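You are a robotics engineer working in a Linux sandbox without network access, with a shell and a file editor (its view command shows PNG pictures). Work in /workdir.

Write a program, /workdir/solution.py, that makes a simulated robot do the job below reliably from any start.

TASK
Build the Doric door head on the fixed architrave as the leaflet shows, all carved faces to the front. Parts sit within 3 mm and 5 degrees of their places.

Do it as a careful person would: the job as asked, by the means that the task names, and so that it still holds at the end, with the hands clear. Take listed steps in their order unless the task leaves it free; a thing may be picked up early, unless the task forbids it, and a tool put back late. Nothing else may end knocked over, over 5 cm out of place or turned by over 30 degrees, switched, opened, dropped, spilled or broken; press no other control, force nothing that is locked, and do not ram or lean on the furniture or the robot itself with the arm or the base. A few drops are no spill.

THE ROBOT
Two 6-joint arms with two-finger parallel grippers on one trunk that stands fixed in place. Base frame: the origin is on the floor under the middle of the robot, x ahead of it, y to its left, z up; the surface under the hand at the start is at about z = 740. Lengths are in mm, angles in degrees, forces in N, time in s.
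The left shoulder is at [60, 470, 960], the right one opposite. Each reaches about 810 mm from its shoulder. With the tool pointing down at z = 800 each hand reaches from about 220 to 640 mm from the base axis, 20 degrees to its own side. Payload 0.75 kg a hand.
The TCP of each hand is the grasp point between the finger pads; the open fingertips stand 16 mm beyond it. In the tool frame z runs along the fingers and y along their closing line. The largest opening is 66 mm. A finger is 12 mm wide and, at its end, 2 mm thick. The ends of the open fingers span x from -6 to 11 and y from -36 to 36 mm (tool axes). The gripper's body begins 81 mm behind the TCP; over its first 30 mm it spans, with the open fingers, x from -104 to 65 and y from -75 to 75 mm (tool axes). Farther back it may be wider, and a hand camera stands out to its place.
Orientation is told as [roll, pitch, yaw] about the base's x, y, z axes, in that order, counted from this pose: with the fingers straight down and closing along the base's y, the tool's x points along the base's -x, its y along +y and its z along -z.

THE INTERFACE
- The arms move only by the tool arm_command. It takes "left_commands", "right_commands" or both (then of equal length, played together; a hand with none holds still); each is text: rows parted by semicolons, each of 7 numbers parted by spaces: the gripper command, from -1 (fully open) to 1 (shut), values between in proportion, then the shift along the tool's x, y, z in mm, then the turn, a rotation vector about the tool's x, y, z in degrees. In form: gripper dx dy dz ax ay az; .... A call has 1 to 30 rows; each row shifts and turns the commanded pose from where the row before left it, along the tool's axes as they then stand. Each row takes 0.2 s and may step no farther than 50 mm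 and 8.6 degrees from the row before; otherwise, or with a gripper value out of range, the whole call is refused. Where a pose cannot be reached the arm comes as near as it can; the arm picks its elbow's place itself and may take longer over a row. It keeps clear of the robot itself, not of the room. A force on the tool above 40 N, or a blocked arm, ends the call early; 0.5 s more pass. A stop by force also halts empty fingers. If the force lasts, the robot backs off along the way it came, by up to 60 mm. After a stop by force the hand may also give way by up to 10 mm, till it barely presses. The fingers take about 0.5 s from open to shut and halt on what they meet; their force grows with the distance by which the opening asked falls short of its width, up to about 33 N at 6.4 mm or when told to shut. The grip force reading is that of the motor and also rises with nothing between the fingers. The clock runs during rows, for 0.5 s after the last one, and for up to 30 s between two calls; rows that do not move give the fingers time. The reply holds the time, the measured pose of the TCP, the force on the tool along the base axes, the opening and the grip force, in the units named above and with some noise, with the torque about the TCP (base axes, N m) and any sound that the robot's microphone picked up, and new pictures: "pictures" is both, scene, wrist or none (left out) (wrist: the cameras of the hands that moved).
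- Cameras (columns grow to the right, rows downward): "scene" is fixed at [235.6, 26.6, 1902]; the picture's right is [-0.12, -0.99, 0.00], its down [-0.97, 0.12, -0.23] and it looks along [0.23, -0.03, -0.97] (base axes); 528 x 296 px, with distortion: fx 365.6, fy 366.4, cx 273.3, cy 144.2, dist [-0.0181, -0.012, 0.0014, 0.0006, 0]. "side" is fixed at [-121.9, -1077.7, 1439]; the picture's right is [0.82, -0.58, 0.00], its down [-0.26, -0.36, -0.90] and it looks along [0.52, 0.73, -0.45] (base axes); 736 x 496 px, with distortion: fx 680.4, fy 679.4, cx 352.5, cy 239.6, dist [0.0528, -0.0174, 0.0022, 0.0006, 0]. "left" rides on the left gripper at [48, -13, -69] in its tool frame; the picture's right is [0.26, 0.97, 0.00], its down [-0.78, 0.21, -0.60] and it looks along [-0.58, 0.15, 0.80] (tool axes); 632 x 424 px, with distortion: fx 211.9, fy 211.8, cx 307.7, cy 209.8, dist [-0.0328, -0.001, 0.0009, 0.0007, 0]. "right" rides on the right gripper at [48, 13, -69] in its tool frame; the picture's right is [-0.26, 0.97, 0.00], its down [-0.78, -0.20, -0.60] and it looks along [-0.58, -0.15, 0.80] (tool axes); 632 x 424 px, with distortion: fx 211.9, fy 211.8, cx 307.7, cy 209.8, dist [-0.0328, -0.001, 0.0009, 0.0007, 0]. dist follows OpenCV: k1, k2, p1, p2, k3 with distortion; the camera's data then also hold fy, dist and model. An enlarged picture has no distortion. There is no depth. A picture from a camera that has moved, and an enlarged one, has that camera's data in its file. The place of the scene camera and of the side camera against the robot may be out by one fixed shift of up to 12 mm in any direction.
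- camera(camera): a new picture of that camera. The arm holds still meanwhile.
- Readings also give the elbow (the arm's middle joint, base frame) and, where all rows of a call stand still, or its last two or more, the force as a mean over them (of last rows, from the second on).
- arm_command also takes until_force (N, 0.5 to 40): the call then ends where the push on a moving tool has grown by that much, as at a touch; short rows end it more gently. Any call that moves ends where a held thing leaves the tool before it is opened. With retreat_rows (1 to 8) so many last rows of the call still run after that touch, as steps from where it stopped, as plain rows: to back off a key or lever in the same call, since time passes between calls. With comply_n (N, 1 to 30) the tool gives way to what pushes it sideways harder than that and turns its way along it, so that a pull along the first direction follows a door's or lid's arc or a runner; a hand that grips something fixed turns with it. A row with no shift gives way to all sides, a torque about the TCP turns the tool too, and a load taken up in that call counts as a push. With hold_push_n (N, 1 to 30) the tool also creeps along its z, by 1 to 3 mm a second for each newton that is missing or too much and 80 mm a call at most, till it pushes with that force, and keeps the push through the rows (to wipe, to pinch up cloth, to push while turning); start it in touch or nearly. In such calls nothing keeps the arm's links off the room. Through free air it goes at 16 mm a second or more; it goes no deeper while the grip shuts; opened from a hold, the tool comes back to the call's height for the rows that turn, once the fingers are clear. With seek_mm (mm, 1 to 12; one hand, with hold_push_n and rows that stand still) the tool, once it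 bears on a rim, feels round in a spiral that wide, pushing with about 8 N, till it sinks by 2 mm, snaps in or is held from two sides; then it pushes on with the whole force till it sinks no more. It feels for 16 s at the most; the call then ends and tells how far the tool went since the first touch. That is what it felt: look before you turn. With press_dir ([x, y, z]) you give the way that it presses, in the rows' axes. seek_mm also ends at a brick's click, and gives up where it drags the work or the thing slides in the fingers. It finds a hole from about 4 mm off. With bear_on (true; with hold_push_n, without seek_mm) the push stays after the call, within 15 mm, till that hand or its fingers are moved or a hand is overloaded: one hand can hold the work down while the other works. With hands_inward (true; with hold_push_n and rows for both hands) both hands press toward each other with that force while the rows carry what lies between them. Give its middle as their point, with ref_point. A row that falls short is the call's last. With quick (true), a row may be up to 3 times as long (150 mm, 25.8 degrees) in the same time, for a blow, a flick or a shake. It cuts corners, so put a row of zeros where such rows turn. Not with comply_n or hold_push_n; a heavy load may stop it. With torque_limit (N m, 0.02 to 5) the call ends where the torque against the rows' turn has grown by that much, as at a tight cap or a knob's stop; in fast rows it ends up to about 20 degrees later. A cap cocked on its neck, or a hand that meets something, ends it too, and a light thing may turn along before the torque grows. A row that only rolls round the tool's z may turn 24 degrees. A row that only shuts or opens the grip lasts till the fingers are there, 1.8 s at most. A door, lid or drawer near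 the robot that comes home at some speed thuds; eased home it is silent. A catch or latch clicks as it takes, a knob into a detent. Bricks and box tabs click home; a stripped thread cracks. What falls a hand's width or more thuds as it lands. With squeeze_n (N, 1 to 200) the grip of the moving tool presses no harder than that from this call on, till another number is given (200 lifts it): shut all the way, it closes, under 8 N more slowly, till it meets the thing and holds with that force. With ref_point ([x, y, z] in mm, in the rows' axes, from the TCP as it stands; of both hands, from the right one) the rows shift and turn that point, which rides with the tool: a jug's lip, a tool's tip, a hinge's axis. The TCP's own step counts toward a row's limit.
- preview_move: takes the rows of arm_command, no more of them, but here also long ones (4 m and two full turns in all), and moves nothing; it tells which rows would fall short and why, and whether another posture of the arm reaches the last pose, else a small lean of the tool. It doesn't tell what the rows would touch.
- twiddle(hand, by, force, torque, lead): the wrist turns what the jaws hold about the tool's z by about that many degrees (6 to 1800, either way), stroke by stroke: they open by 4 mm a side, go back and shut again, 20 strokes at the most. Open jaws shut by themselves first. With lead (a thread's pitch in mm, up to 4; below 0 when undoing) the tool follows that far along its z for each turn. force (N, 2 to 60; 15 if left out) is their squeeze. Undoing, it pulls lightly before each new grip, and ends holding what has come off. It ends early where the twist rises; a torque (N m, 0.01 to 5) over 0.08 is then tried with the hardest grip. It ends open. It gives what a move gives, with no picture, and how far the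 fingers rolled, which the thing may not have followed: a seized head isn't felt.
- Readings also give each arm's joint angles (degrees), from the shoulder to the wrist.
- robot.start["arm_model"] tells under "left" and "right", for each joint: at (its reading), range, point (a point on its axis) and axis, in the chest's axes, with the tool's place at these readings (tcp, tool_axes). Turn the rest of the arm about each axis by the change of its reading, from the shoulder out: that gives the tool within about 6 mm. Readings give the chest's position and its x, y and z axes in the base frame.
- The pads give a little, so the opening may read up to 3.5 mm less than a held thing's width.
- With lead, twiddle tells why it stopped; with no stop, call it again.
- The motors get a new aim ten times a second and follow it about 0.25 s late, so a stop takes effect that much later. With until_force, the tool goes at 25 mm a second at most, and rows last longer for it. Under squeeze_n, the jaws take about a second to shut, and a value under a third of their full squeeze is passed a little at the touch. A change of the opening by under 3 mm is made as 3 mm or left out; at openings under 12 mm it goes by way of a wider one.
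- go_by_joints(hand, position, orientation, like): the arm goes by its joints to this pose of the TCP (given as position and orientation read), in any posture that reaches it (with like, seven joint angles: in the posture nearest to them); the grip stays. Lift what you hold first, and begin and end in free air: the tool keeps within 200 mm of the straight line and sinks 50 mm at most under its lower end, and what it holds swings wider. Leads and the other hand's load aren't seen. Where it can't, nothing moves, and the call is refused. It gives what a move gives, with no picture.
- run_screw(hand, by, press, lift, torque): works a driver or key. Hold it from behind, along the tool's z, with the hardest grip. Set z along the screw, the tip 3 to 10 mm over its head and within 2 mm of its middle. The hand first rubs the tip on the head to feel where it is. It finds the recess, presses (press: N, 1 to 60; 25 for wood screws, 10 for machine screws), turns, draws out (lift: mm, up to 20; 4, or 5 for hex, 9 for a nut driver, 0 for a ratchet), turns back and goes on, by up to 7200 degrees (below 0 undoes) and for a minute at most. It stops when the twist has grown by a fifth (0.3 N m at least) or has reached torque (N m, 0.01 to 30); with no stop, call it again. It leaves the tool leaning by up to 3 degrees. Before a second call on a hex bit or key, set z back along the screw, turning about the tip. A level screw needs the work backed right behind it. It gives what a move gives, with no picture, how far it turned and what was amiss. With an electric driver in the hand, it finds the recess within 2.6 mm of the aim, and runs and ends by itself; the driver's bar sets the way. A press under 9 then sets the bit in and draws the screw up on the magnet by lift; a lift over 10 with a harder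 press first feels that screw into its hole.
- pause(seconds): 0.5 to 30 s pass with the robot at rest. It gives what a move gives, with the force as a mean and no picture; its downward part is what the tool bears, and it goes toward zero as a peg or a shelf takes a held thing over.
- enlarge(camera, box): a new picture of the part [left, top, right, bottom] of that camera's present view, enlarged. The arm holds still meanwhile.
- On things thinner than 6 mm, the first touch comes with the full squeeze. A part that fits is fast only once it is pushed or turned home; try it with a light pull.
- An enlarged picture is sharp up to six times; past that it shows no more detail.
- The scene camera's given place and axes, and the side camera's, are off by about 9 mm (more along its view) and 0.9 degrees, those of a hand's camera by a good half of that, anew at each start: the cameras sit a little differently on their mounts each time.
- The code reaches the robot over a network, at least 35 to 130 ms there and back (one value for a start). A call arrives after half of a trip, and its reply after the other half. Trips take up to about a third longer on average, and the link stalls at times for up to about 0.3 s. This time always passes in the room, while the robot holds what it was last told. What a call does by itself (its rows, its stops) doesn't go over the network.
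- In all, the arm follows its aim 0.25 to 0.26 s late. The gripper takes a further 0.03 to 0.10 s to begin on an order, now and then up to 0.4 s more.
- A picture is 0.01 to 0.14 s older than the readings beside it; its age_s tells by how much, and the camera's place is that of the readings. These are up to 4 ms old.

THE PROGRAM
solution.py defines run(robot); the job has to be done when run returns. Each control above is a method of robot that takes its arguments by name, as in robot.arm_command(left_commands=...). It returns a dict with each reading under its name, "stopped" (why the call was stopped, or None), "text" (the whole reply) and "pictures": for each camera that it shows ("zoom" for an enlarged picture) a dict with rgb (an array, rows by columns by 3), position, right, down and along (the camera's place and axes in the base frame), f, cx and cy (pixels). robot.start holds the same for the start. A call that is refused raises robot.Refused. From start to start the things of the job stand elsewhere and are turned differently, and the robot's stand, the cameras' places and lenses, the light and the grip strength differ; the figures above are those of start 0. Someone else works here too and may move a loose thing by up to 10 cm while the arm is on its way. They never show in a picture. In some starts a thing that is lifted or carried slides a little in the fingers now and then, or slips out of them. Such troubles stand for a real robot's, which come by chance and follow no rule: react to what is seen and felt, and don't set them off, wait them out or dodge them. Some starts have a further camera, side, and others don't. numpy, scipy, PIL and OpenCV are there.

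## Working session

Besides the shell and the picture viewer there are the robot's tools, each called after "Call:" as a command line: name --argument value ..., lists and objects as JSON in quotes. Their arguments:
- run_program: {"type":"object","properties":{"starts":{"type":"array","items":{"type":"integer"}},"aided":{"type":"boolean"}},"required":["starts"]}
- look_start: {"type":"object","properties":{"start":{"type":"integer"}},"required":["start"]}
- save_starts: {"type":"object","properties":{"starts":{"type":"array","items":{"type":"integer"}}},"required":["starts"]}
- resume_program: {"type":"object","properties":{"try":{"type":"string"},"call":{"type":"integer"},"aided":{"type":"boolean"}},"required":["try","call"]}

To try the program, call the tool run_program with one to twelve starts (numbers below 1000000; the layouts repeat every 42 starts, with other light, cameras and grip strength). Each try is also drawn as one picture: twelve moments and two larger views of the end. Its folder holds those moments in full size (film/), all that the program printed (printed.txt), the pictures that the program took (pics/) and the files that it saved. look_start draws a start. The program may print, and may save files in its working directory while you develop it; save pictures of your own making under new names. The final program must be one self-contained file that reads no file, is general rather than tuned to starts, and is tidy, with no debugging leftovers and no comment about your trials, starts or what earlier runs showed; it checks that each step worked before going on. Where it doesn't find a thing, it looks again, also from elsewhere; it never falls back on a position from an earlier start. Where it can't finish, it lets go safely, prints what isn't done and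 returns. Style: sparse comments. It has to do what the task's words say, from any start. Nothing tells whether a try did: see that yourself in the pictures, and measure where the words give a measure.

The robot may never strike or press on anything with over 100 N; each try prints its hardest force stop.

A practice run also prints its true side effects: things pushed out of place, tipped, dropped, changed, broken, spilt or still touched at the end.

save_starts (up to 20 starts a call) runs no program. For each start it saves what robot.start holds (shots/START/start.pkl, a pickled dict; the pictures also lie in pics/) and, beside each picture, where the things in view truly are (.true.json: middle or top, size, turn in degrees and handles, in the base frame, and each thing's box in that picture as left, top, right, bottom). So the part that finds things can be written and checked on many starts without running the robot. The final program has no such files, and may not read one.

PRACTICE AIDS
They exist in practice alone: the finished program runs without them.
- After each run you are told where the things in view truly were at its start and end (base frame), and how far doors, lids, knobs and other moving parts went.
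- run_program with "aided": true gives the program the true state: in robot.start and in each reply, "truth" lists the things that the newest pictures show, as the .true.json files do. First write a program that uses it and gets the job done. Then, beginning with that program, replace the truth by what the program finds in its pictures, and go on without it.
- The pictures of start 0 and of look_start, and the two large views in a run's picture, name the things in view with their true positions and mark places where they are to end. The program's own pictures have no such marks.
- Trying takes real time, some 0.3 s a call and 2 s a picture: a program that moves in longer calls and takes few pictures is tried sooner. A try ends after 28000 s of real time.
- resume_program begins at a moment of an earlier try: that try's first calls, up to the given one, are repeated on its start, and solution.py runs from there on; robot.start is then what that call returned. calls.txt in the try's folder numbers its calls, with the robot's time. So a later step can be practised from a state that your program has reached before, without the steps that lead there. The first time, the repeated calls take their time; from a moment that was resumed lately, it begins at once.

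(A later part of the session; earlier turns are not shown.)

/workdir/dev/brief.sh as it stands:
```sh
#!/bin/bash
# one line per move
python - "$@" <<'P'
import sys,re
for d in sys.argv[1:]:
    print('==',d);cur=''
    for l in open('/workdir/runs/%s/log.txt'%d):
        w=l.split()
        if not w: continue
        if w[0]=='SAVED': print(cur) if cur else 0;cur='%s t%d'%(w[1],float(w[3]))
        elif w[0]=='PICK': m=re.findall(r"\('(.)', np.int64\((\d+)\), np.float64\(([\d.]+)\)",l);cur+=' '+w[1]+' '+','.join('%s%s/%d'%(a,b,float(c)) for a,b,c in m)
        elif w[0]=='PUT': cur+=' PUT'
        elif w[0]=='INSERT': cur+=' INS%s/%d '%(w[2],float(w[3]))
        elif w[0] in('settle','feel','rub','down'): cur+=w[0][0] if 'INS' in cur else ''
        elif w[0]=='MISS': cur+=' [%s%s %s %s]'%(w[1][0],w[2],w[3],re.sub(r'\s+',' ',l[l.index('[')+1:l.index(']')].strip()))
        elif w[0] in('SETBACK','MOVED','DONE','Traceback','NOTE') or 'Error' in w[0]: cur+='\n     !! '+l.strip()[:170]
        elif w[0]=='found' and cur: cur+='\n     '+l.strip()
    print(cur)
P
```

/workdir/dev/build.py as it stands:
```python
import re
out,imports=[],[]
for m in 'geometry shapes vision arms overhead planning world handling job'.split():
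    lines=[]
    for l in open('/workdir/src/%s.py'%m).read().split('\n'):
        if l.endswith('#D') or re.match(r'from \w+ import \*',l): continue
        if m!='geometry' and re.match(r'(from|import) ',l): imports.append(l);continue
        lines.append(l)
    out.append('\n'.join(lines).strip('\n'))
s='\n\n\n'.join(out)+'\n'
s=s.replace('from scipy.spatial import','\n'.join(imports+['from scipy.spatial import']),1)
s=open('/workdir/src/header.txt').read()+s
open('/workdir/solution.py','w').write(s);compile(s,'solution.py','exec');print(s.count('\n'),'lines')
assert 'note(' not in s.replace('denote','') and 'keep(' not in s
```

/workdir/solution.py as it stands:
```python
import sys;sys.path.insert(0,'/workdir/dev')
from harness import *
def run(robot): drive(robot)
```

```bash
cd /workdir; cat src/world.py; cat src/job.py
```

```text
from planning import *


# ---------------------------------------------------------------- what stands where

COUNTS = dict(triglyph=4, panel=3, band=1, dentil=8, corona=1, crown=1)
ENTRY = dict(triglyph=12.0, panel=FRIEZE_H, band=12.0, dentil=BAND_H - SLOT_Z, corona=9.0, crown=9.0)
STOPS = dict(panel=(0, 10, 20, 28, 36, 44), dentil=(0, 6))
AIM_Y = {1: -0.4, 2: 0.0}
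HALF_TURN = pose(rz(180))
TWO_FACED = ('triglyph', 'corona', 'crown')


class World(Arms):
    """The poses of all things, kept up to date from the scene camera and the hands' cameras."""

    def __init__(self, robot):
        super().__init__(robot)
        self.fix, self.frame, self.bodies, self.sight = np.eye(4), None, [], None
        self.reseated, self.audited = Counter(), set()

    def parts(self, kind):
        return [b for b in self.bodies if b.kind == kind]

    def seated(self, kind, index=0):
        return next((b for b in self.parts(kind) if b.seat == index), None)

    def seat_pose(self, kind, index=0, ideal=False):
        def under(other, k=0):
            body = None if ideal else self.seated(other, k)
            return body.T if body else self.seat_pose(other, k, True)

        if kind == 'triglyph':
            return self.frame.T @ at(TENONS[index], 0, FRIEZE_Z)
        if kind == 'panel':
            a, b = (apply(inv(self.frame.T) @ under('triglyph', index + k), vec(x, 0, 0)) for k, x in ((0, 22), (1, -22)))
            return self.frame.T @ pose(rz((b - a)[1] / (b - a)[0] / RAD), np.r_[(a + b)[:2] / 2, FRIEZE_Z])
        if kind == 'band':
            return self.frame.T @ at(0, BAND_Y, FRIEZE_Z + FRIEZE_H)
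        if kind == 'dentil':
            return under('band') @ at(SLOTS[index], -21.4, SLOT_Z)
        return under('band') @ at(0, CORONA_Y, BAND_H) if kind == 'corona' else under('corona') @ at(0, CROWN_Y, CORONA_H)

    def obstacles(self, arms, without=None):
        fixtures = [apply(self.both[0].base(), box(-200, 188, -700, 700, 0, 836))]
        for arm in self.both:
            (x, y, _), side = arm.chain.shoulder, arm.side
            fixtures.append(apply(arm.base(), box(x - 100, x + 100, y - 100, y + 100, 0, 1020)))
            if arm not in arms:
                fixtures.append(apply(arm.base(), box(x - 100, x + 85, 120 * side, y, 0, 1350)))
        return Obstacles([b for b in self.bodies if b is not without and all(b is not arm.held for arm in arms)], fixtures)

    def first_survey(self):
        pic = overhead(self.robot, self.fix)
        C = pic.given
        for again in (False, True):
            view = TopView(pic, C)
            found = [b for kind in TINTS for b in view.find(kind, COUNTS.get(kind, 1))]
            parts = [b for b in found if b.kind != 'leaflet']
            if len(parts) < 5 or not any(b.kind == 'architrave' for b in parts):
                raise Setback('the architrave and its parts are not to be seen')
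            priors = {b: (b.T, spread((80, 80, 0.2), (0.2, 0.2, 80))) for b in parts}
            fit = Fit([pic], C, (pic.given, spread((6, 6, 16), 0.7)), parts, priors, (), (6, 5, 4, 3, 2, 1.5, 1, 0.8)[4 * again:], 150)
            C = fit.C
            note('scene', offset(C, pic.given, C[:3, 3]), fit.score)  #D
        self.fix, self.bodies = C @ inv(pic.given) @ self.fix, found
        self.frame = self.parts('architrave')[0]
        for b in parts:
            b.T = laid(b.shape, rz(rotvec(fit.T[b][:3, :3])[2]), np.r_[apply(fit.T[b], b.shape.middle)[:2], TABLE_Z])
        for b in parts:
            self.tell_front(b, pic, C)
        keep('survey', pic, C, found)  #D

    def survey(self):
        """Finds the loose parts anew that are no longer where they were."""
        pic = overhead(self.robot, self.fix)
        view = TopView(pic, pic.given)
        for b in self.bodies:
            if b.perched or b.kind not in COUNTS:
                view.claim(b)
        for b in [b for kind in TINTS if kind in COUNTS for b in self.parts(kind) if not b.perched]:
            score, now = view.refine(b, view.tint(b.kind))
            mm, deg = apart(b.T, now.T)
            note('  still', b.kind, score, mm, deg)  #D
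            if score > 0.25 and mm < 6 and deg < 10:
                b.T = now.T if mm > 1.5 or deg > 2 else b.T
                view.claim(b)
            else:
                self.bodies.remove(b)
        for kind in TINTS:
            for b in view.find(kind, COUNTS.get(kind, 1) - len(self.parts(kind)), kind in COUNTS):
                self.bodies.append(b)
                self.tell_front(b, pic, pic.given)
        keep('survey', pic, pic.given, self.bodies)  #D

    def tell_front(self, body, pic, C):
        """A carved face is taken to look towards the robot until pictures tell otherwise."""
        if body.kind == 'crown':
            view = TopView(pic, C)
            ways = [view.slide(body.moved(T), view.tint('crown'), 4)[0] for T in (body.T, body.T @ HALF_TURN)]
            body.T, body.facing = body.T @ HALF_TURN if ways[1] > ways[0] else body.T, 400 * abs(ways[1] - ways[0])
            note('   facing crown', ways)  #D
        elif body.kind in TWO_FACED:
            if body.T[:2, 1] @ body.T[:2, 3] < 0:
                body.T = body.T @ HALF_TURN
            body.facing = 4.0
            self.refit(body, [pic], C, [b for b in self.bodies if b is not body], spread((3, 3, 0.1), (0.1, 0.1, 3)))

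    def all_in_place(self):
        """Whether the scene camera shows no bare table where a loose part should lie."""
        pic = Picture(self.robot.camera(camera='scene')['pictures']['scene'])

        def redness(P):
            uv = pic.project(apply(inv(self.fix @ pic.given), P))
            return sample(pic.red, uv[None])[0][pic.inside(uv)]

        table = np.percentile(redness(lattice(range(240, 800, 20), range(-500, 500, 20), [TABLE_Z])), 30)
        for b in self.bodies:
            if b.seat is None and b.kind in COUNTS:
                reach = max(b.shape.hi[0] - 40, 0)
                red = redness(apply(b.T, b.shape.middle + np.outer((-1.15, 0, 1.15), (reach, 0, 0)))) - table
                if (red < 0.06).any():
                    note('MOVED', b.kind, b.middle, 100 * red)  #D
                    return False
        return True

    def refit(self, body, pics, C, others, cov, guesses=(), sigmas=(3, 2, 1.3, 0.8)):
        """Fits one body anew, also turned round if its faces can be mistaken."""
        def fitted(T):
            guess = body.moved(T)
            return Fit(pics, C, None, [guess], {guess: (T, cov)}, others, sigmas)

        fit = max(map(fitted, [body.T, *guesses]), key=lambda f: f.support)
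        if body.kind in TWO_FACED and body.facing < 30 and fit.score > 0.15:
            other = fitted(fit.bodies[0].T @ HALF_TURN)
            body.facing += fit.support - other.support
            note('   facing', body.kind, fit.support, other.support, body.facing)  #D
            if body.facing < 0:
                fit, body.facing = other, -body.facing
        note('  refit', body.kind, fit.score, int(sum(fit.count.values())), offset(fit.bodies[0].T, body.T, body.middle))  #D
        if fit.score > 0.2:
            body.T = fit.bodies[0].T
        return fit

    def look(self, arm, focus=None, skip=None):
        """Corrects the arm's calibration by the things that its camera sees; `focus` points get an enlarged picture."""
        pics = [Picture(self.robot.camera(camera=arm.name)['pictures'][arm.name])]
        wide = pics[0]
        arm.q = arm.chain.joints(wide.given @ inv(arm.lens))
        C, doubt, _ = arm.expect(arm.q)
        if focus is not None:
            uv = np.clip(wide.project(apply(inv(C), focus)), 0, wide.size)
            size = np.round(wide.size * max(((np.ptp(uv, axis=0) + 30) / wide.size).max(), 0.3))
            corner = np.clip(np.round((uv.min(0) + uv.max(0) - size) / 2), 0, wide.size - size)
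            if size[0] < 0.8 * wide.size[0]:
                pics.append(Picture(self.robot.enlarge(camera=arm.name, box=np.r_[corner, corner + size].astype(int).tolist())['pictures']['zoom']))
        if arm.held:
            arm.held.T = arm.tool() @ arm.hold
        marks = [b for b in self.bodies if b.kind != 'leaflet' and b is not skip and all(b is not a.held for a in self.both)]
        others = [b for b in self.bodies if b not in marks] + [f for a in self.both for f in fingers(a.tool(), a.gap)]
        priors = {b: (b.T, spread((0.9, 0.9, 0.1), (0.2, 0.2, 1.0))) if b.seat is None else
                  (self.seat_pose(b.kind, b.seat, True), spread((0.3, 0.3, 0.15), 0.3 if b.kind not in BOARDS else (0.05, 0.2, 0.08)))
                  for b in marks if b is not self.frame}
        d = np.sqrt(np.diag(doubt))
        blur = wide.f[0] * np.hypot(d[:3].max() / 250, d[3:].max() * RAD)
        starts = [C]
        if blur > 2.5:
            starts += rough_poses(wide, C, marks, others, 2.2 * blur + 6, d[3:].max() * vec(-1.6, -0.8, 0, 0.8, 1.6), d[:3].max() * vec(-1.2, 0, 1.2))
        sigmas = (5, 4, 3, 2.2, 1.5, 1) if blur > 2.5 else (2.5, 1.6, 1.0, 0.8)
        fit = max((Fit([wide], start, (C, doubt), marks, priors, others, sigmas, 150) for start in starts), key=lambda f: f.support)
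        if len(pics) > 1 or blur > 2.5:
            fit = Fit(pics, fit.C, (C, doubt), marks, priors, others, (2, 1.4, 1.0, 0.8), 300)
        good = fit.score > 0.25 and fit.support > 5
        note('  look', arm.name[0], 'blur', blur, 'score', fit.score, int(sum(fit.count.values())), offset(fit.C, C, C[:3, 3]),  #D
             [b.kind[0] + '%.0f' % (100 * fit.scores[b]) for b in marks if fit.count[b] > 30 and fit.scores[b] < 0.25])  #D
        if good:
            arm.learn(arm.q, fit.C, fit.cov[:6, :6])
            for b in marks:
                if b.seat is not None and fit.count[b] > 100:
                    b.T = fit.T[b]
        self.sight = pics, arm.tool() @ arm.mount()
        keep('look', pics, self.sight[1], self.bodies, arm)  #D
        return good

    def inspect(self, body, cov, guesses=()):
        """Fits a body to the pictures of the last look; tells how well it fits."""
        others = [b for b in self.bodies if b is not body] + [f for a in self.both for f in fingers(a.tool(), a.gap)]
        pics, C = self.sight
        fit = self.refit(body, pics[:1], C, others, cov, guesses)
        if len(pics) > 1 and fit.score > 0.2:
            fit = self.refit(body, pics, C, others, cov, (), (2, 1.4, 1.0, 0.8))
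        keep('inspect', pics, C, [body], others)  #D
        return fit.score

    def miss(self, body, index, spot=(0, 0, 0)):
        """How far, against what is allowed, the last look shows a spot of a part from its seat; infinite if it isn't seen."""
        seat, last = self.seat_pose(body.kind, index), body.T
        guesses = [raised(seat, h) for h in np.arange(3, ENTRY[body.kind] + 3, 4)] + [last, raised(last, -4)]
        body.T = seat
        score = self.inspect(body, spread(2, 2), guesses)
        e = offset(body.T, seat, apply(seat, vec(*spot)))
        note('  MISS', body.kind, index, score, e)  #D
        if score < 0.25:
            body.T = last
            return np.inf
        return max(norm(e[:3]) / 2.3, norm(e[3:]) / 4.3)
from handling import *
from scipy.optimize import linear_sum_assignment


# ---------------------------------------------------------------- the job

class Job(Hands):
    REGRASP, PATIENCE = 7.0, 24

    def costs_at(self, body, T, obstacles, lift=40, grasps=None, taking=False):
        return np.array([(grasps or GRASPS[body.kind]).costs(arm, body.moved(T), obstacles, lift, taking=taking) for arm in self.both])

    def start_costs(self, body):
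        return self.costs_at(body, body.T, self.obstacles(self.both, body), taking=True)

    def seat_costs(self, body, index):
        seat, obstacles = self.seat_pose(body.kind, index), self.obstacles(self.both, body)
        costs = [self.costs_at(body, raised(seat, stop), obstacles, ENTRY[body.kind] + 12 - stop) + stop / (25 if stop > 6 else 3)
                 for stop in STOPS.get(body.kind, (0,))]
        return np.min(costs, 0) + GRASPS[body.kind].blindness(body.shape)

    def stands(self, body, rests, obstacles):
        """Poses in which a part could be put down on a free spot of the table."""
        for R, x, y, yaw in product(rests, (275, 350, 430), (-260, -130, 0, 130, 260), range(0, 360, 30)):
            T = laid(body.shape, rz(yaw) @ R, vec(x, y, TABLE_Z))
            if obstacles.clearance(apply(T, body.shape.P[::40])) > 22:
                yield T

    def stages(self, body, obstacles):
        """Free places for a board in front of the work and in line with it."""
        for x, y in product(range(255, 440, 15), range(-90, 91, 45)):
            T = laid(body.shape, self.frame.T[:3, :3], vec(x, self.frame.T[1, 3] + y, TABLE_Z))
            if obstacles.clearance(apply(T, body.shape.P[::20])) > 10:
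                yield T

    def detour(self, body, start, finish):
        """The cheapest first grasp and stand from which the part can be seated after one or two regrasps."""
        obstacles = self.obstacles(self.both, body)
        poses, costs = [], []
        for rests in (RESTS[:1], RESTS[1:]):
            more = list(self.stands(body, rests, obstacles))
            poses, costs = poses + more, costs + [self.costs_at(body, T, obstacles) for T in more]
            table, onward = np.array(costs), finish
            for _ in range(2):
                by_stand = table + (table + onward).min((1, 2), keepdims=True) + self.REGRASP
                onward = by_stand.min(0)
                if np.isfinite((start + onward).min()):
                    side, g = np.unravel_index((start + onward).argmin(), start.shape)
                    return (start + onward).min(), side, g, poses[by_stand[:, side, g].argmin()]
        return np.inf, None, None, None

    def advance(self, kind):
        """Seats one more part of a kind, or brings it nearer to that."""
        loose = [b for b in self.parts(kind) if b.seat is None]
        loose = [b for b in loose if b.perched] or loose
        seats = [i for i in range(COUNTS[kind]) if not self.seated(kind, i)]
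        starts, ends = [self.start_costs(b) for b in loose], [self.seat_costs(loose[0], i) for i in seats]
        direct = np.array([[(start + end).min() for end in ends] for start in starts])
        staged = np.add.outer(*([min(c.min(), 50) for c in costs] for costs in (starts, ends))) + self.REGRASP + 5
        best = np.minimum(direct, staged)
        i, j = min(zip(*linear_sum_assignment(best)), key=lambda p: best[p] - ends[p[1]].min())
        body, stand = loose[i], None
        side, g = np.unravel_index((starts[i] + ends[j]).argmin(), ends[j].shape)
        if direct[i, j] > staged[i, j] - 3:
            cost, *choice = self.detour(body, starts[i], ends[j])
            if cost < direct[i, j]:
                side, g, stand = choice
            elif np.isinf(direct[i, j]):
                raise Setback('no grasp is found for a %s' % kind)
        note('PLAN', kind, seats[j], direct[i, j], staged[i, j], starts[i][side, g], ends[j][side, g], stand is not None)  #D
        self.move(body, GRASPS[kind], {self.both[side]: g}, stand, seats[j])

    def make_room(self):
        """Moves a dentil off that would be hard to take beside the growing work; False if there is none."""
        built = [Body(k, self.seat_pose(k, i, True)) for k in ('band', 'dentil') for i in range(COUNTS[k])]
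        later = Obstacles([self.frame] + built)
        for body in self.parts('dentil'):
            if body.seat is None and self.costs_at(body, body.T, later, taking=True).min() > 4:
                obstacles, start = self.obstacles(self.both, body).plus(built), self.start_costs(body)
                plans = [(start + self.costs_at(body, T, obstacles) + sum(apart(T, body.T)) / 50, T)
                         for T in self.stands(body, [max(RESTS, key=lambda R: R[2] @ body.T[2, :3])], obstacles) if T[0, 3] > 330]
                costs, stand = min(plans, key=lambda p: p[0].min(), default=(start + np.inf, None))
                if np.isfinite(costs.min()):
                    side, g = np.unravel_index(costs.argmin(), costs.shape)
                    self.move(body, GRASPS['dentil'], {self.both[side]: g}, stand)
                    return True
        return False

    def advance_board(self, kind):
        """Seats a board with both hands, or lays it down with one where both can take it."""
        body, ends = self.parts(kind)[0], BOARDS[kind]
        obstacles, seat = self.obstacles(self.both, body), self.seat_pose(kind)
        finish = self.costs_at(body, seat, obstacles, ENTRY[kind] + 16, ends)
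        costs = finish + self.costs_at(body, body.T, obstacles, 40, ends)
        note('PLAN', kind, costs.min(1), finish.min(1))  #D
        if (costs.min(1) < finish.min(1) + 8).all():
            return self.move(body, ends, dict(zip(self.both, costs.argmin(1))), seat=0)
        start, plans = self.costs_at(body, body.T, obstacles), []
        for T in self.stages(body, obstacles):
            one = start + self.costs_at(body, T, obstacles)
            two = (finish + self.costs_at(body, T, obstacles, 40, ends)).min(1).sum()
            tight = 30 / obstacles.clearance(apply(T, body.shape.P[::20])) + abs(T[1, 3] - seat[1, 3]) / 100
            plans.append((one.min() + two + tight, *np.unravel_index(one.argmin(), one.shape), T))
        cost, side, g, stand = min(plans, key=lambda p: p[0], default=(np.inf, 0, 0, 0))
        if np.isinf(cost):
            raise Setback('no grasp is found for the %s' % kind)
        self.move(body, GRASPS[kind], {self.both[side]: g}, stand)

    def move(self, body, grasps, chosen, stand=None, seat=None):
        arms = list(chosen)
        try:
            if not self.pick(body, grasps, chosen):
                return
            self.check_holds(arms)
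            if stand is not None:
                return self.put_down(arms, stand)
            self.carry(arms, raised(self.seat_pose(body.kind, seat), ENTRY[body.kind] + 13))
            self.insert(arms, seat)
        except Setback:
            for g in chosen.values():
                grasps.distrust(g)
            raise

    def set_aside(self, arms):
        """Puts what the hands hold down on a free spot."""
        body = arms[0].held
        self.lift_clear(arms)
        obstacles, grasps = self.obstacles(arms), [held_as(arm) for arm in arms]
        stands = list(self.stands(body, [max(RESTS, key=lambda R: R[2] @ body.T[2, :3])], obstacles))
        if body.kind in BOARDS:
            stands += list(self.stages(body, obstacles))
        for drop in (0, 8, 20):
            costs = [sum(g.costs(arm, body.moved(raised(T, drop)), obstacles, 30, 0)[0] for arm, g in zip(arms, grasps))
                     + apart(T, body.T)[1] / 30 + apart(T, body.T)[0] / 200 for T in stands]
            if np.isfinite(costs).any():
                return self.put_down(arms, stands[np.argmin(costs)])
        raise Setback('there is no place for the %s' % body.kind)

    def clear_hands(self):
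        for arm in self.both:
            if arm.held and arm.gap < 12:
                body, arm.held = arm.held, None
                if not any(other.held for other in self.both):
                    self.bodies.remove(body)
                self.withdraw(arm)
        holders = [arm for arm in self.both if arm.held]
        if holders:
            self.set_aside(holders)
        for arm in self.both:
            if not arm.parked:
                self.withdraw(arm)
        for arm in self.both:
            if not arm.parked:
                self.park(arm)

    def audit(self, kind):
        """Looks over the seated parts of a kind from the front before they are covered."""
        for arm in self.both:
            parts = [b for b in self.parts(kind) if arm.side * (b.middle[1] - self.frame.T[1, 3] - 5) > 0]
            middles = np.array([b.middle for b in parts])
            self.watch(arm, middles.mean(0))
            self.look(arm, np.vstack([middles + (0, s * 50, s * 50) for s in (-1, 1)]))
            for b in [b for b in parts if self.miss(b, b.seat) > 1 + 0.12 * self.reseated[kind, b.seat]]:
                self.confirm(b, b.seat, {arm: np.zeros(3)})
        self.audited.add(kind)

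    def undone(self):
        return {kind: n - sum(b.seat is not None for b in self.parts(kind)) for kind, n in COUNTS.items()}

    def step(self):
        """Does the next thing that is to be done."""
        kind = next(k for k, n in self.undone().items() if n)
        covered = dict(band='panel', corona='dentil').get(kind)
        if covered and covered not in self.audited:
            return self.audit(covered)
        if not self.all_in_place():
            raise Setback('a part has been moved')
        if not any(b.seat is None for b in self.parts(kind)):
            raise Setback('a %s is missing' % kind)
        if kind in BOARDS:
            self.advance_board(kind)
        elif kind == 'dentil' or not self.make_room():
            self.advance(kind)

    def prepare(self):
        for arm in self.both:
            self.park(arm)
        if not self.frame:
            self.first_survey()
        for arm in self.both:
            if not arm.calibrated:
                self.calibrate(arm)

    def work(self):
        """Goes on until all is seated, or until many steps in a row have seated nothing."""
        fewest, idle, trouble = sum(COUNTS.values()), 0, False
        while fewest and idle < self.PATIENCE:
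            try:
                if not all(arm.calibrated for arm in self.both):
                    self.prepare()
                elif trouble:
                    self.clear_hands()
                    self.survey()
                trouble = False
                keep('state', self)  #D
                self.step()
            except (Setback, ValueError, self.robot.Refused) as setback:
                keep('setback', setback)  #D
                print('Setback:', setback)
                trouble = True
            left = sum(self.undone().values())
            fewest, idle = min(left, fewest), idle + 1 if left >= fewest else 0

    def finish(self):
        """Takes the hands clear and tells what is left to do."""
        for _ in range(3):
            try:
                self.clear_hands()
                break
            except (Setback, ValueError, self.robot.Refused) as setback:
                print('Setback:', setback)
        left = ', '.join('%d x %s' % (n, kind) for kind, n in self.undone().items() if n)
        print('Not seated: ' + left if left else 'The door head is built.')


def run(robot):
    job = Job(robot)
    job.work()
    job.finish()
```

```bash
cd /workdir; cat src/handling.py; cat dev/harness.py dev/b.sh dev/seen.py dev/sub.py
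```

```text
from world import *


# ---------------------------------------------------------------- moving, picking and placing

class Hands(World):
    def load_points(self, arm):
        points = hand_points(max(arm.gap, arm.opening))
        if not arm.held:
            return points
        return np.vstack([points, apply(arm.hold, arm.held.shape.P[::len(arm.held.shape.P) // 250])])

    def travel(self, arm, goal, team=()):
        for other in self.both:
            if other is not arm and other not in team and not other.parked:
                self.park(other)
        self.take_aim(arm)
        obstacles, points, end = self.obstacles([arm, *team]), self.load_points(arm), arm.joints(goal)
        via = np.r_[-40 * arm.side, 5, 90, 0, 70, (arm.q[5] + end[5]) / 2]
        for margin, stations in ((1, [arm.q, end]), (0.7, [arm.q, end]), (0.7, [arm.q, via, end]), (0.35, [arm.q, end]), (0.35, [arm.q, via, end])):
            legs = [route(arm, a, b, obstacles, points, margin) for a, b in zip(stations, stations[1:])]
            if all(legs):
                arm.parked = False
                return self.follow({arm: sum(legs, [])}, 2)
        raise Setback('there is no way for the %s hand' % arm.name)

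    def park(self, arm):
        self.travel(arm, arm.tool(vec(-90 * arm.side, -20, 135, 0, 65, 0)), team=self.both)
        arm.parked = True

    def rise(self, arms, by):
        n = int(by / 10) + 1
        self.follow({arm: [arm.joints(lifted(arm, arm.tool(), by * (i + 1) / n)) for i in range(n)] for arm in arms}, 2)

    def withdraw(self, arm):
        arm.bias = np.zeros(6)
        self.grip({arm: max(arm.opening, arm.gap + 8)})
        self.rise([arm], 60)

    def calibrate(self, arm):
        """Looks at the architrave from the postures that are still the least certain."""
        marks = apply(self.frame.T, self.frame.shape.P[::100])
        lens = Picture(self.robot.start['pictures'][arm.name])
        views = []
        for (x, y), (lean, tilt), roll in product(((440, 230), (520, 150), (400, 80), (470, 330)),
                                                  ((0, 5), (0, 40), (-45, 35), (45, 35)), range(0, 360, 40)):
            heading = np.arctan2(y * arm.side - arm.chain.shoulder[1], x - arm.chain.shoulder[0]) / RAD
            T = pose(rz(heading + lean) @ ry(-tilt) @ rz(roll - lean) @ DOWN, (x, y * arm.side, 915))
            q, Q = arm.joints(T), apply(inv(T @ arm.lens), marks)
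            in_view = (lens.inside(lens.project(Q), 40) & (Q[:, 2] > 50)).mean()
            if arm.chain.allows(q, -12) and apply(T, PALM)[:, 2].min() > 880 and in_view > 0.45:
                views.append(q)
        good = 0
        for _ in range(12):
            doubts = [np.linalg.slogdet(arm.expect(q)[1])[1] for q in views]
            q = views.pop(int(np.argmax(doubts) if good else np.argmin([norm(v[3:] - (0, 70, 0)) for v in views])))
            self.travel(arm, arm.tool(q))
            good += self.look(arm)
            if good == 6:
                arm.calibrated = True
                note('calib', arm.x[:18])  #D
                return
        raise Setback('the %s hand cannot find its bearings' % arm.name)

    def watch(self, arm, spot, rank=0):
        """Brings a hand's camera in front of a spot and looks at it over the fingers."""
        obstacles, views = self.obstacles([arm]), []
        for heading, dip, distance in product(range(-60, 61, 20), (5, 15, 25, 35, 50, 70), (170, 230)):
            R = rz(heading) @ ry(dip - 78) @ DOWN
            T = pose(R, spot - distance * (rz(heading) @ ry(dip))[:, 0] - R @ arm.lens[:3, 3])
            P = apply(T, hand_points(arm.OPEN))
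            if arm.chain.allows(arm.joints(T), -8) and min(obstacles.clearance(P), P[:, 2].min() - TABLE_Z) > 25:
                views.append((abs(heading) / 2 + dip + distance / 6, T))
        views.sort(key=lambda v: v[0])
        if not views:
            raise Setback('the %s hand has no view' % arm.name)
        self.travel(arm, views[7 * rank % len(views)][1])

    def lose(self, body, why):
        self.bodies.remove(body)
        raise Setback(why % body.kind)

    def overlap(self, body, tool):
        """How far the fingers reach below the top of a body."""
        near = apply(body.T, body.shape.P[::7])
        near = near[norm(near - tool[:3, 3]) < 70]
        return near[:, 2].max(initial=TABLE_Z) - apply(tool, FINGER)[:, 2].min()

    def pick(self, body, grasps, chosen):
        """Takes a part by a grasp for each hand; False if a close look shows it turned otherwise than planned for."""
        arms, goals, planned = list(chosen), {}, body.T
        note('PICK', body.kind, body.middle, [(a.name[0], g, grasps.width[g], apply(grasps.T[g], PAD), (body.T @ grasps.taking[g])[:3, 2]) for a, g in chosen.items()])  #D
        flat = np.abs(body.T[2, :3]).max() > 0.999 and not body.perched
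        for arm, g in chosen.items():
            goal = body.T @ grasps.taking[g]
            arm.opening = grasps.opening[g]
            self.travel(arm, lifted(arm, goal, max(self.overlap(body, goal) + 20, 40)), team=list(goals))
            self.look(arm, skip=body)
            if self.inspect(body, spread((4, 4, 0.5), (0.4, 0.4, 4)) if flat else spread(4, 6)) < 0.27:
                self.lose(body, 'the %s is not where it was')
            if apart(planned, body.T)[1] > 12:
                return False
            goals[arm] = body.T @ grasps.taking[g]
        play = min(grasps.opening[g] - grasps.width[g] for g in chosen.values()) / 2
        slack = (2, min(0.35 * play, 1.5), 1.8)
        if play < 4.5:
            above = {arm: raised(T, self.overlap(body, T) + 5) for arm, T in goals.items()}
            self.glide(above)
            self.settle(above, (3, slack[1], 3), 1.0)
        self.glide(goals, 8)
        if self.settle(goals, slack, 1.2, tries=3) > 3:
            raise Setback('the hand does not get to the %s' % body.kind)
        tools = {arm: arm.tool() for arm in arms}
        self.grip({arm: 0 for arm in arms})
        note('  gaps', [a.gap for a in arms])  #D
        if any(not -5 < arm.gap - grasps.width[g] < 4 for arm, g in chosen.items()):
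            self.grip({arm: grasps.opening[g] for arm, g in chosen.items()})
            raise Setback('the %s was missed' % body.kind)
        for arm, g in chosen.items():
            miss = inv(tools[arm]) @ goals[arm]
            arm.held, arm.release = body, grasps.opening[g]
            arm.hold = pose(ry(rotvec(miss[:3, :3])[1]), miss[:3, 3] * (1, 0, 1)) @ inv(grasps.T[g])
        body.seat = None
        self.lift_clear(arms)
        return True

    def lift_clear(self, arms):
        body, obstacles = arms[0].held, self.obstacles(arms)
        P = apply(body.T, body.shape.P[::9])
        self.rise(arms, next((h for h in range(30, 90, 10) if obstacles.clearance(P + (h - 8) * UP) > 4), 90))

    def check_hold(self, arm, focus=None):
        """Looks, and measures anew how the part sits in the fingers; False if it isn't seen there."""
        self.look(arm, focus)
        body, R = arm.held, np.kron(np.eye(2), arm.tool()[:3, :3])
        held, pad = body.T, apply(arm.tool(), PAD)
        lever = np.eye(6)
        lever[:3, 3:] = np.cross(np.eye(3), body.middle - pad).T * RAD
        cov = lever @ R @ spread((2.5, 0.6, 2.5), (1.5, 4, 1.5)) @ R.T @ lever.T
        score = self.inspect(body, cov)
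        if score < 0.33:
            near, body.T = body.T, held
            slides = [R @ vec(x, 0, z, 0, turn, 0) for x, z, turn in product((-6, 0, 6), (-4, 0, 4, 8), (-20, -10, 0, 10, 20))]
            if self.inspect(body, 4 * cov, [nudge(held, d, pad) for d in slides]) < max(1.5 * score, 0.28):
                body.T = near
                if score < 0.2:
                    return False
        arm.hold = inv(arm.tool()) @ body.T
        return True

    def check_holds(self, arms, focus=None):
        for arm in arms:
            if not self.check_hold(arm, focus and focus[arm]):
                raise Setback('the %s is not seen in the hand' % arm.held.kind)
        along = (inv(arms[0].tool() @ arms[0].hold) @ arms[-1].tool() @ arms[-1].hold)[0, 3] / 2
        for arm, shift in zip(arms, (along, -along)):
            arm.hold = arm.hold @ at(shift)

    def draw_in(self, arm):
        """Brings a small part low over the table to the near side of the work."""
        far = arm.held.middle[0] - self.frame.middle[0] + 70
        if far > 30 and arm.held.kind not in BOARDS and arm.held.middle[2] < TABLE_Z + 100:
            for aside in (0, 50, 100):
                end = arm.joints(at(-far, aside * arm.side) @ arm.tool())
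                path = arm.chain.allows(end) and route(arm, arm.q, end, self.obstacles([arm]), self.load_points(arm), 1, BOWS[:3])
                if path:
                    return self.follow({arm: path})

    def carry(self, arms, T):
        if len(arms) == 1:
            self.draw_in(arms[0])
            return self.travel(arms[0], lifted(arms[0], T @ inv(arms[0].hold), 4))
        paths = shared_route(arms, raised(T, 4), self.obstacles(arms))
        if not paths:
            raise Setback('there is no way for the %s' % arms[0].held.kind)
        self.follow(paths, 2)

    def let_go(self, arms):
        body = arms[0].held
        for arm in arms:
            arm.held, arm.bias, arm.heading = None, np.zeros(6), np.zeros(6)
        self.send({arm: [arm.q + arm.sag(arm.q)] for arm in arms}, 0)
        self.grip({arm: arm.release for arm in arms})
        self.rise(arms, max(max(self.overlap(body, arm.tool()) for arm in arms), 0) + 14)

    def put_down(self, arms, T):
        body = arms[0].held
        note('PUT', body.kind, T[:3, 3], rotvec(T[:3, :3]))  #D
        self.carry(arms, raised(T, 22))
        for arm in arms:
            self.check_hold(arm)
        tips = min(apply(T @ inv(arm.hold), hand_points(arm.gap))[:, 2].min() for arm in arms)
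        for height, step in ((6, 12), (-3, 3)):
            self.glide({arm: raised(T, height + max(TABLE_Z + 2 - tips, 0)) @ inv(arm.hold) for arm in arms}, step)
        T = laid(body.shape, T[:3, :3], np.r_[body.middle[:2], TABLE_Z])
        self.let_go(arms)
        body.T = T
        self.look(arms[0], skip=body)
        if self.inspect(body, spread((4, 4, 0.5), (0.4, 0.4, 4))) < 0.27:
            self.lose(body, 'the %s did not stay where it was put')

    def insert(self, arms, index):
        """Lowers the held part into its seat as far as the fingers have room, and lets go."""
        body = arms[0].held
        entry = ENTRY[body.kind]
        # each hand steers the point of the underside that is nearest to it
        spots = {arm: vec(np.clip(apply(inv(arm.hold), PAD)[0], -160, 160) * (len(arms) > 1), 0, 0) for arm in arms}

        def goals(height):
            return {arm: self.seat_pose(body.kind, index) @ at(0, AIM_Y[len(arms)], height) @ inv(arm.hold) for arm in arms}

        def points():
            return {arm: apply(arm.hold, spots[arm]) for arm in arms}

        def errors():
            return {arm: offset(T, arm.tool(), apply(arm.tool(), points()[arm])) for arm, T in goals(0).items()}

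        def measure():
            over = raised(self.seat_pose(body.kind, index), entry - 12)
            feet = {arm: body.shape.P[(body.shape.P[:, 2] < 23) & (np.abs(body.shape.P[:, 0] - spots[arm][0]) < 70)] for arm in arms}
            self.check_holds(arms, {arm: np.vstack([apply(arm.tool() @ arm.hold, P), apply(over, P)]) for arm, P in feet.items()})

        def feel():
            """Presses lightly and steers while the part bears on the rim."""
            for push in (None, 1, 1, 1.5, 1.5, 1.5, 0):
                paths = {}
                for arm, e in errors().items():
                    note('   feel', arm.name[0], e + (0, 0, entry, 0, 0, 0))  #D
                    if -e[2] > entry - 2.5:
                        e[:3] = *(e[:2] * (1 if push is None else 1.5)), e[2] + entry - 4 if push is None else -push
                        change = arm.correction(e, apply(arm.tool(), points()[arm]), np.diag(1 / vec(0.2, 0.2, 0.6, 0.5, 0.5, 0.5)))
                        paths[arm] = [arm.q + change / 2, arm.q + change]
                if not paths or push == 0:
                    return not paths
                self.follow(paths)

        def rub(radius):
            ring = [at(*(rz(45 * k)[:2, 0] * radius * min(k, 16 - k, 3) / 3), -1) for k in range(1, 17)]
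            self.follow({arm: [arm.joints(D @ arm.tool()) for D in ring] for arm in arms}, learn=0)
            note('   rub', [e + (0, 0, entry, 0, 0, 0) for e in errors().values()])  #D
            return all(-e[2] < entry - 2.5 for e in errors().values())

        def is_in():
            measure()
            note('   in', [e + (0, 0, entry, 0, 0, 0) for e in errors().values()])  #D
            return all(norm(e[:2]) < 4 and -e[2] < entry - 1.2 and norm(e[3:]) < 5 for e in errors().values())

        def lowest():
            seat, obstacles = self.seat_pose(body.kind, index), self.obstacles(arms)
            for stop, least in product(STOPS.get(body.kind, (0,)), (1.1 if body.kind == 'panel' else -0.5,)):
                if all(np.isfinite(held_as(arm).costs(arm, body.moved(raised(seat, stop + 3 * (stop == 0))), obstacles, least=least)[0]) for arm in arms):
                    return stop
            raise Setback('the %s cannot be seated as it is held' % body.kind)

        def lower(stop):
            """False if nothing bears the part where its seat should."""
            for extra in (3, 6, 10, 14):
                self.glide(goals(stop - extra + 3 * (stop > 0)), 5, learn=0)
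                note('   down', list(errors().values()))  #D
                if all(-e[2] < stop + (3 if stop else 1.2) for e in errors().values()):
                    break
                if extra > 3:
                    rub(1.5)
            return all(e[2] < 4.5 for e in errors().values())

        measure()
        for attempt in range(5):
            stop = lowest()
            note('INSERT', body.kind, index, stop)  #D
            self.glide(goals(entry + 5), 6)
            self.settle(goals(entry + 5), (1, 1, 3), 1.0, np.eye(3), points(), 2)
            measure()
            self.settle(goals(entry + 4), (0.5, 0.5, 2.5), 0.7, np.eye(3), points(), 3)
            if (feel() or rub(2 + 0.5 * attempt)) and is_in() and lower(stop):
                break
            for arm in arms:
                arm.bias = np.zeros(6)
            self.rise(arms, max(entry + 7 + e[2] for e in errors().values()))
        else:
            raise Setback('the %s does not go in' % body.kind)
        self.let_go(arms)
        misses = []
        for arm in arms:
            self.look(arm, skip=body)
            misses.append(self.miss(body, index, spots[arm]))
        if max(misses) > 1:
            self.confirm(body, index, spots)
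        body.seat = index

    def confirm(self, body, index, spots):
        """Looks from the front whether a part sits in its seat; if it doesn't, it counts as loose."""
        body.seat = None
        for rank in range(2):
            misses = []
            for arm, spot in spots.items():
                target = apply(self.seat_pose(body.kind, index), spot + body.shape.middle)
                self.watch(arm, target, rank)
                self.look(arm, target + lattice((0,), (-60, 60), (-50, 70)), body)
                misses.append(self.miss(body, index, spot))
            if max(misses) < 1 + 0.12 * self.reseated[body.kind, index]:
                body.seat = index
                return
        if np.isinf(min(misses)):
            self.lose(body, 'the %s is not seen in its seat')
        self.reseated[body.kind, index] = min(self.reseated[body.kind, index] + 1, 2)
        raise Setback('the %s is not seated' % body.kind)
import sys,os,time,traceback;sys.path.insert(0,'/workdir/dev')
from spy import *
import notes
from job import *
from draw import overlay
class Stop(Exception): pass
def start(robot,spy=True,base=0,until=None,limit=99):
    r=Spy(robot) if spy else robot;notes.LOG['f']=open('log.txt','w');n=[0];f=open('seen.pkl','wb')
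    def keep(tag,pics,C=None,bodies=None,extra=None):
        if tag=='state':
            save(pics,r,base)
            if until and until(pics): raise Stop
            return
        if tag=='setback':
            note('SETBACK',r.n+base,str(pics).replace('a move was stopped: stopped ','')[:110]);n[0]+=1
            if not isinstance(pics,Setback): note(traceback.format_exc())
            if n[0]>=limit: raise Stop
            return
        if tag=='survey': cv2.imwrite('survey%d.jpg'%r.n,overlay(pics,C,bodies)[...,::-1]);return
        d=dict(tag=tag,n=r.n,k=len(pics),C=C,bodies=[(b.kind,b.T.copy(),b.seat) for b in bodies])
        if tag=='look': d.update(arm=extra.name,tool=extra.tool(),gap=extra.gap,q=extra.q,x=extra.x,held=bodies.index(extra.held) if extra.held else None);notes.note('   #',r.n)
        pickle.dump(d,f);f.flush()
    notes.LOG['keep']=keep
    return r
def save(J,r,base=0):
    J.robot=None;s=J.__dict__.pop('sight',None);pickle.dump(J,open('state%d.pkl'%(r.n+base),'wb'));J.robot=r;J.sight=s;note('SAVED',r.n+base,'t',r.t,'real',r.real,'cpu',time.process_time())
def restore(path,r):
    J=pickle.load(open(path,'rb'));J.robot=r
    for b in J.bodies: b.shape=SHAPES[b.kind]
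    for k,v in Job(r if 'arm_model' in r.start else R0).__dict__.items(): J.__dict__.setdefault(k,v)
    for a in J.both: a.calibrated=True
    return J
class R0: start=pickle.load(open('/workdir/shots/0/start.pkl','rb'))
def drive(robot,state=None,limit=14,until=None,before=None):
    base=int(state.split('state')[-1][:-4]) if state else 0;r=start(robot,True,base,until,limit)
    J=restore('/workdir/runs/'+state,r) if state else Job(r)
    try:
        if before: before(J)
        J.work();J.finish();note('DONE',J.undone())
    except Stop: note('DONE stopped')
    except Exception: note(traceback.format_exc())
    save(J,r,base)
#!/bin/bash
bash /workdir/dev/brief.sh "$@" | sed -E 's/s{3,}/S/g; s/f{3,}/F/g; s/ t[0-9]+ / /; s/-0\. /0 /g; s/ 0\. / 0 /g' | cut -c1-230
import sys;sys.path.insert(0,'/workdir/dev')
from harness import *
from show import show
def records(d):
    "looks of a run with their pictures"
    L=load('/workdir/runs/%s/calls.pkl'%d);out=[]
    for s in load('/workdir/runs/%s/seen.pkl'%d):
        s['data']=[list(L[i][2]['pictures'].values())[0] for i in range(s['n']-s['k']+1,s['n']+1)];out.append(s)
    return out
def picture(d,calls,scale=1,cols=3,draw=True,which=-1):
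    R=records(d);ims=[];lab=[]
    for n in calls:
        rs=[s for s in R if s['n']==n]
        if not rs: continue
        lk=rs[0];B=[Body(k,T) for k,T,_ in lk['bodies']];p=Picture(lk['data'][which]);oth=fingers(lk['tool'],lk['gap'])
        im=overlay(p,lk['C'],B if draw else [],oth,scale,(0,255,255))
        if len(rs)>1 and draw: im=overlay(p,lk['C'],[Body(k,T) for k,T,_ in rs[-1]['bodies']],oth,scale,(255,0,255),im)
        ims.append(im);lab.append(n)
    show(ims,cols=cols,labels=lab)
if __name__=='__main__': picture(sys.argv[1],eval(sys.argv[2]),*map(eval,sys.argv[3:]))
def sub(path,*pairs):
    path='/workdir/src/'+path;s=open(path).read()
    for a,b in pairs:
        assert s.count(a)==1,(path,a,s.count(a));s=s.replace(a,b)
    open(path,'w').write(s)
def between(path,a,b,new):
    path='/workdir/src/'+path;s=open(path).read();i=s.index(a);j=s.index(b,i) if b else len(s)
    open(path,'w').write(s[:i]+new+s[j:])
```

```bash
cd /workdir; python dev/build.py; ls runs | tail -20
```

```text
1807 lines
015_start0
016_start0
017_start0
018_start0
018_start1
018_start10
019_start1
020_start0
020_start2
020_start3
020_start4
020_start5
020_start6
021_start4
022_start10
022_start11
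022_start12
022_start7
022_start8
022_start9
```

Call:
run_program --starts '[13]'

```text
start 13: the program ran to its end; ended at 1300 s after 877 calls; force stops 0; side effects: none; picture: runs/023_start13/film.png
truly, at the start (base frame, mm): grooved triglyph middle [468.0, -330.0, 779.0], turned -86.0 degrees; grooved triglyph middle [460.0, -470.0, 779.0], turned -96.0 degrees; grooved triglyph middle [529.0, -302.0, 779.0], turned -84.0 degrees; grooved triglyph middle [532.0, -459.0, 779.0], turned -117.0 degrees; rosette panel middle [649.0, -254.0, 773.0], turned -76.0 degrees; rosette panel middle [620.0, -395.0, 773.0], turned -73.0 degrees; rosette panel middle [706.0, -362.0, 773.0], turned -93.0 degrees; slotted dentil band middle [720.0, 237.0, 762.0], turned 2.0 degrees; dovetailed dentil middle [364.0, 153.0, 751.0], turned -63.0 degrees; dovetailed dentil middle [407.0, 94.0, 751.0], turned -72.0 degrees; dovetailed dentil middle [486.0, 146.0, 751.0], turned -77.0 degrees; dovetailed dentil middle [488.0, 38.0, 751.0], turned -83.0 degrees; dovetailed dentil middle [514.0, -104.0, 751.0], turned -126.0 degrees; dovetailed dentil middle [391.0, 0.0, 751.0], turned -95.0 degrees; dovetailed dentil middle [434.0, -111.0, 751.0], turned -136.0 degrees; dovetailed dentil middle [450.0, -265.0, 751.0], turned -89.0 degrees
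truly, at the end (base frame, mm): grooved triglyph middle [570.0, 151.0, 837.0], turned -90.0 degrees; grooved triglyph middle [570.0, 37.0, 837.0], turned -90.0 degrees; grooved triglyph middle [570.0, -191.0, 837.0], turned -90.0 degrees; grooved triglyph middle [570.0, -77.0, 837.0], turned -90.0 degrees; rosette panel middle [570.0, -134.0, 831.0], turned -90.0 degrees; rosette panel middle [570.0, -20.0, 831.0], turned -90.0 degrees; rosette panel middle [570.0, 94.0, 831.0], turned -90.0 degrees; slotted dentil band middle [569.0, -19.0, 886.0], turned -90.0 degrees; dovetailed dentil middle [543.0, 156.0, 888.0], turned -90.0 degrees; dovetailed dentil middle [543.0, 106.0, 888.0], turned -90.0 degrees; dovetailed dentil middle [543.0, 56.0, 888.0], turned -90.0 degrees; dovetailed dentil middle [543.0, 6.0, 888.0], turned -90.0 degrees; dovetailed dentil middle [543.0, -44.0, 888.0], turned -90.0 degrees; dovetailed dentil middle [543.0, -144.0, 888.0], turned -90.0 degrees; dovetailed dentil middle [543.0, -94.0, 888.0], turned -90.0 degrees; dovetailed dentil middle [543.0, -194.0, 888.0], turned -90.0 degrees
Setback: the triglyph is not where it was
Setback: the dentil cannot be seated as it is held
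Setback: the crown is not seated
The door head is built.
```

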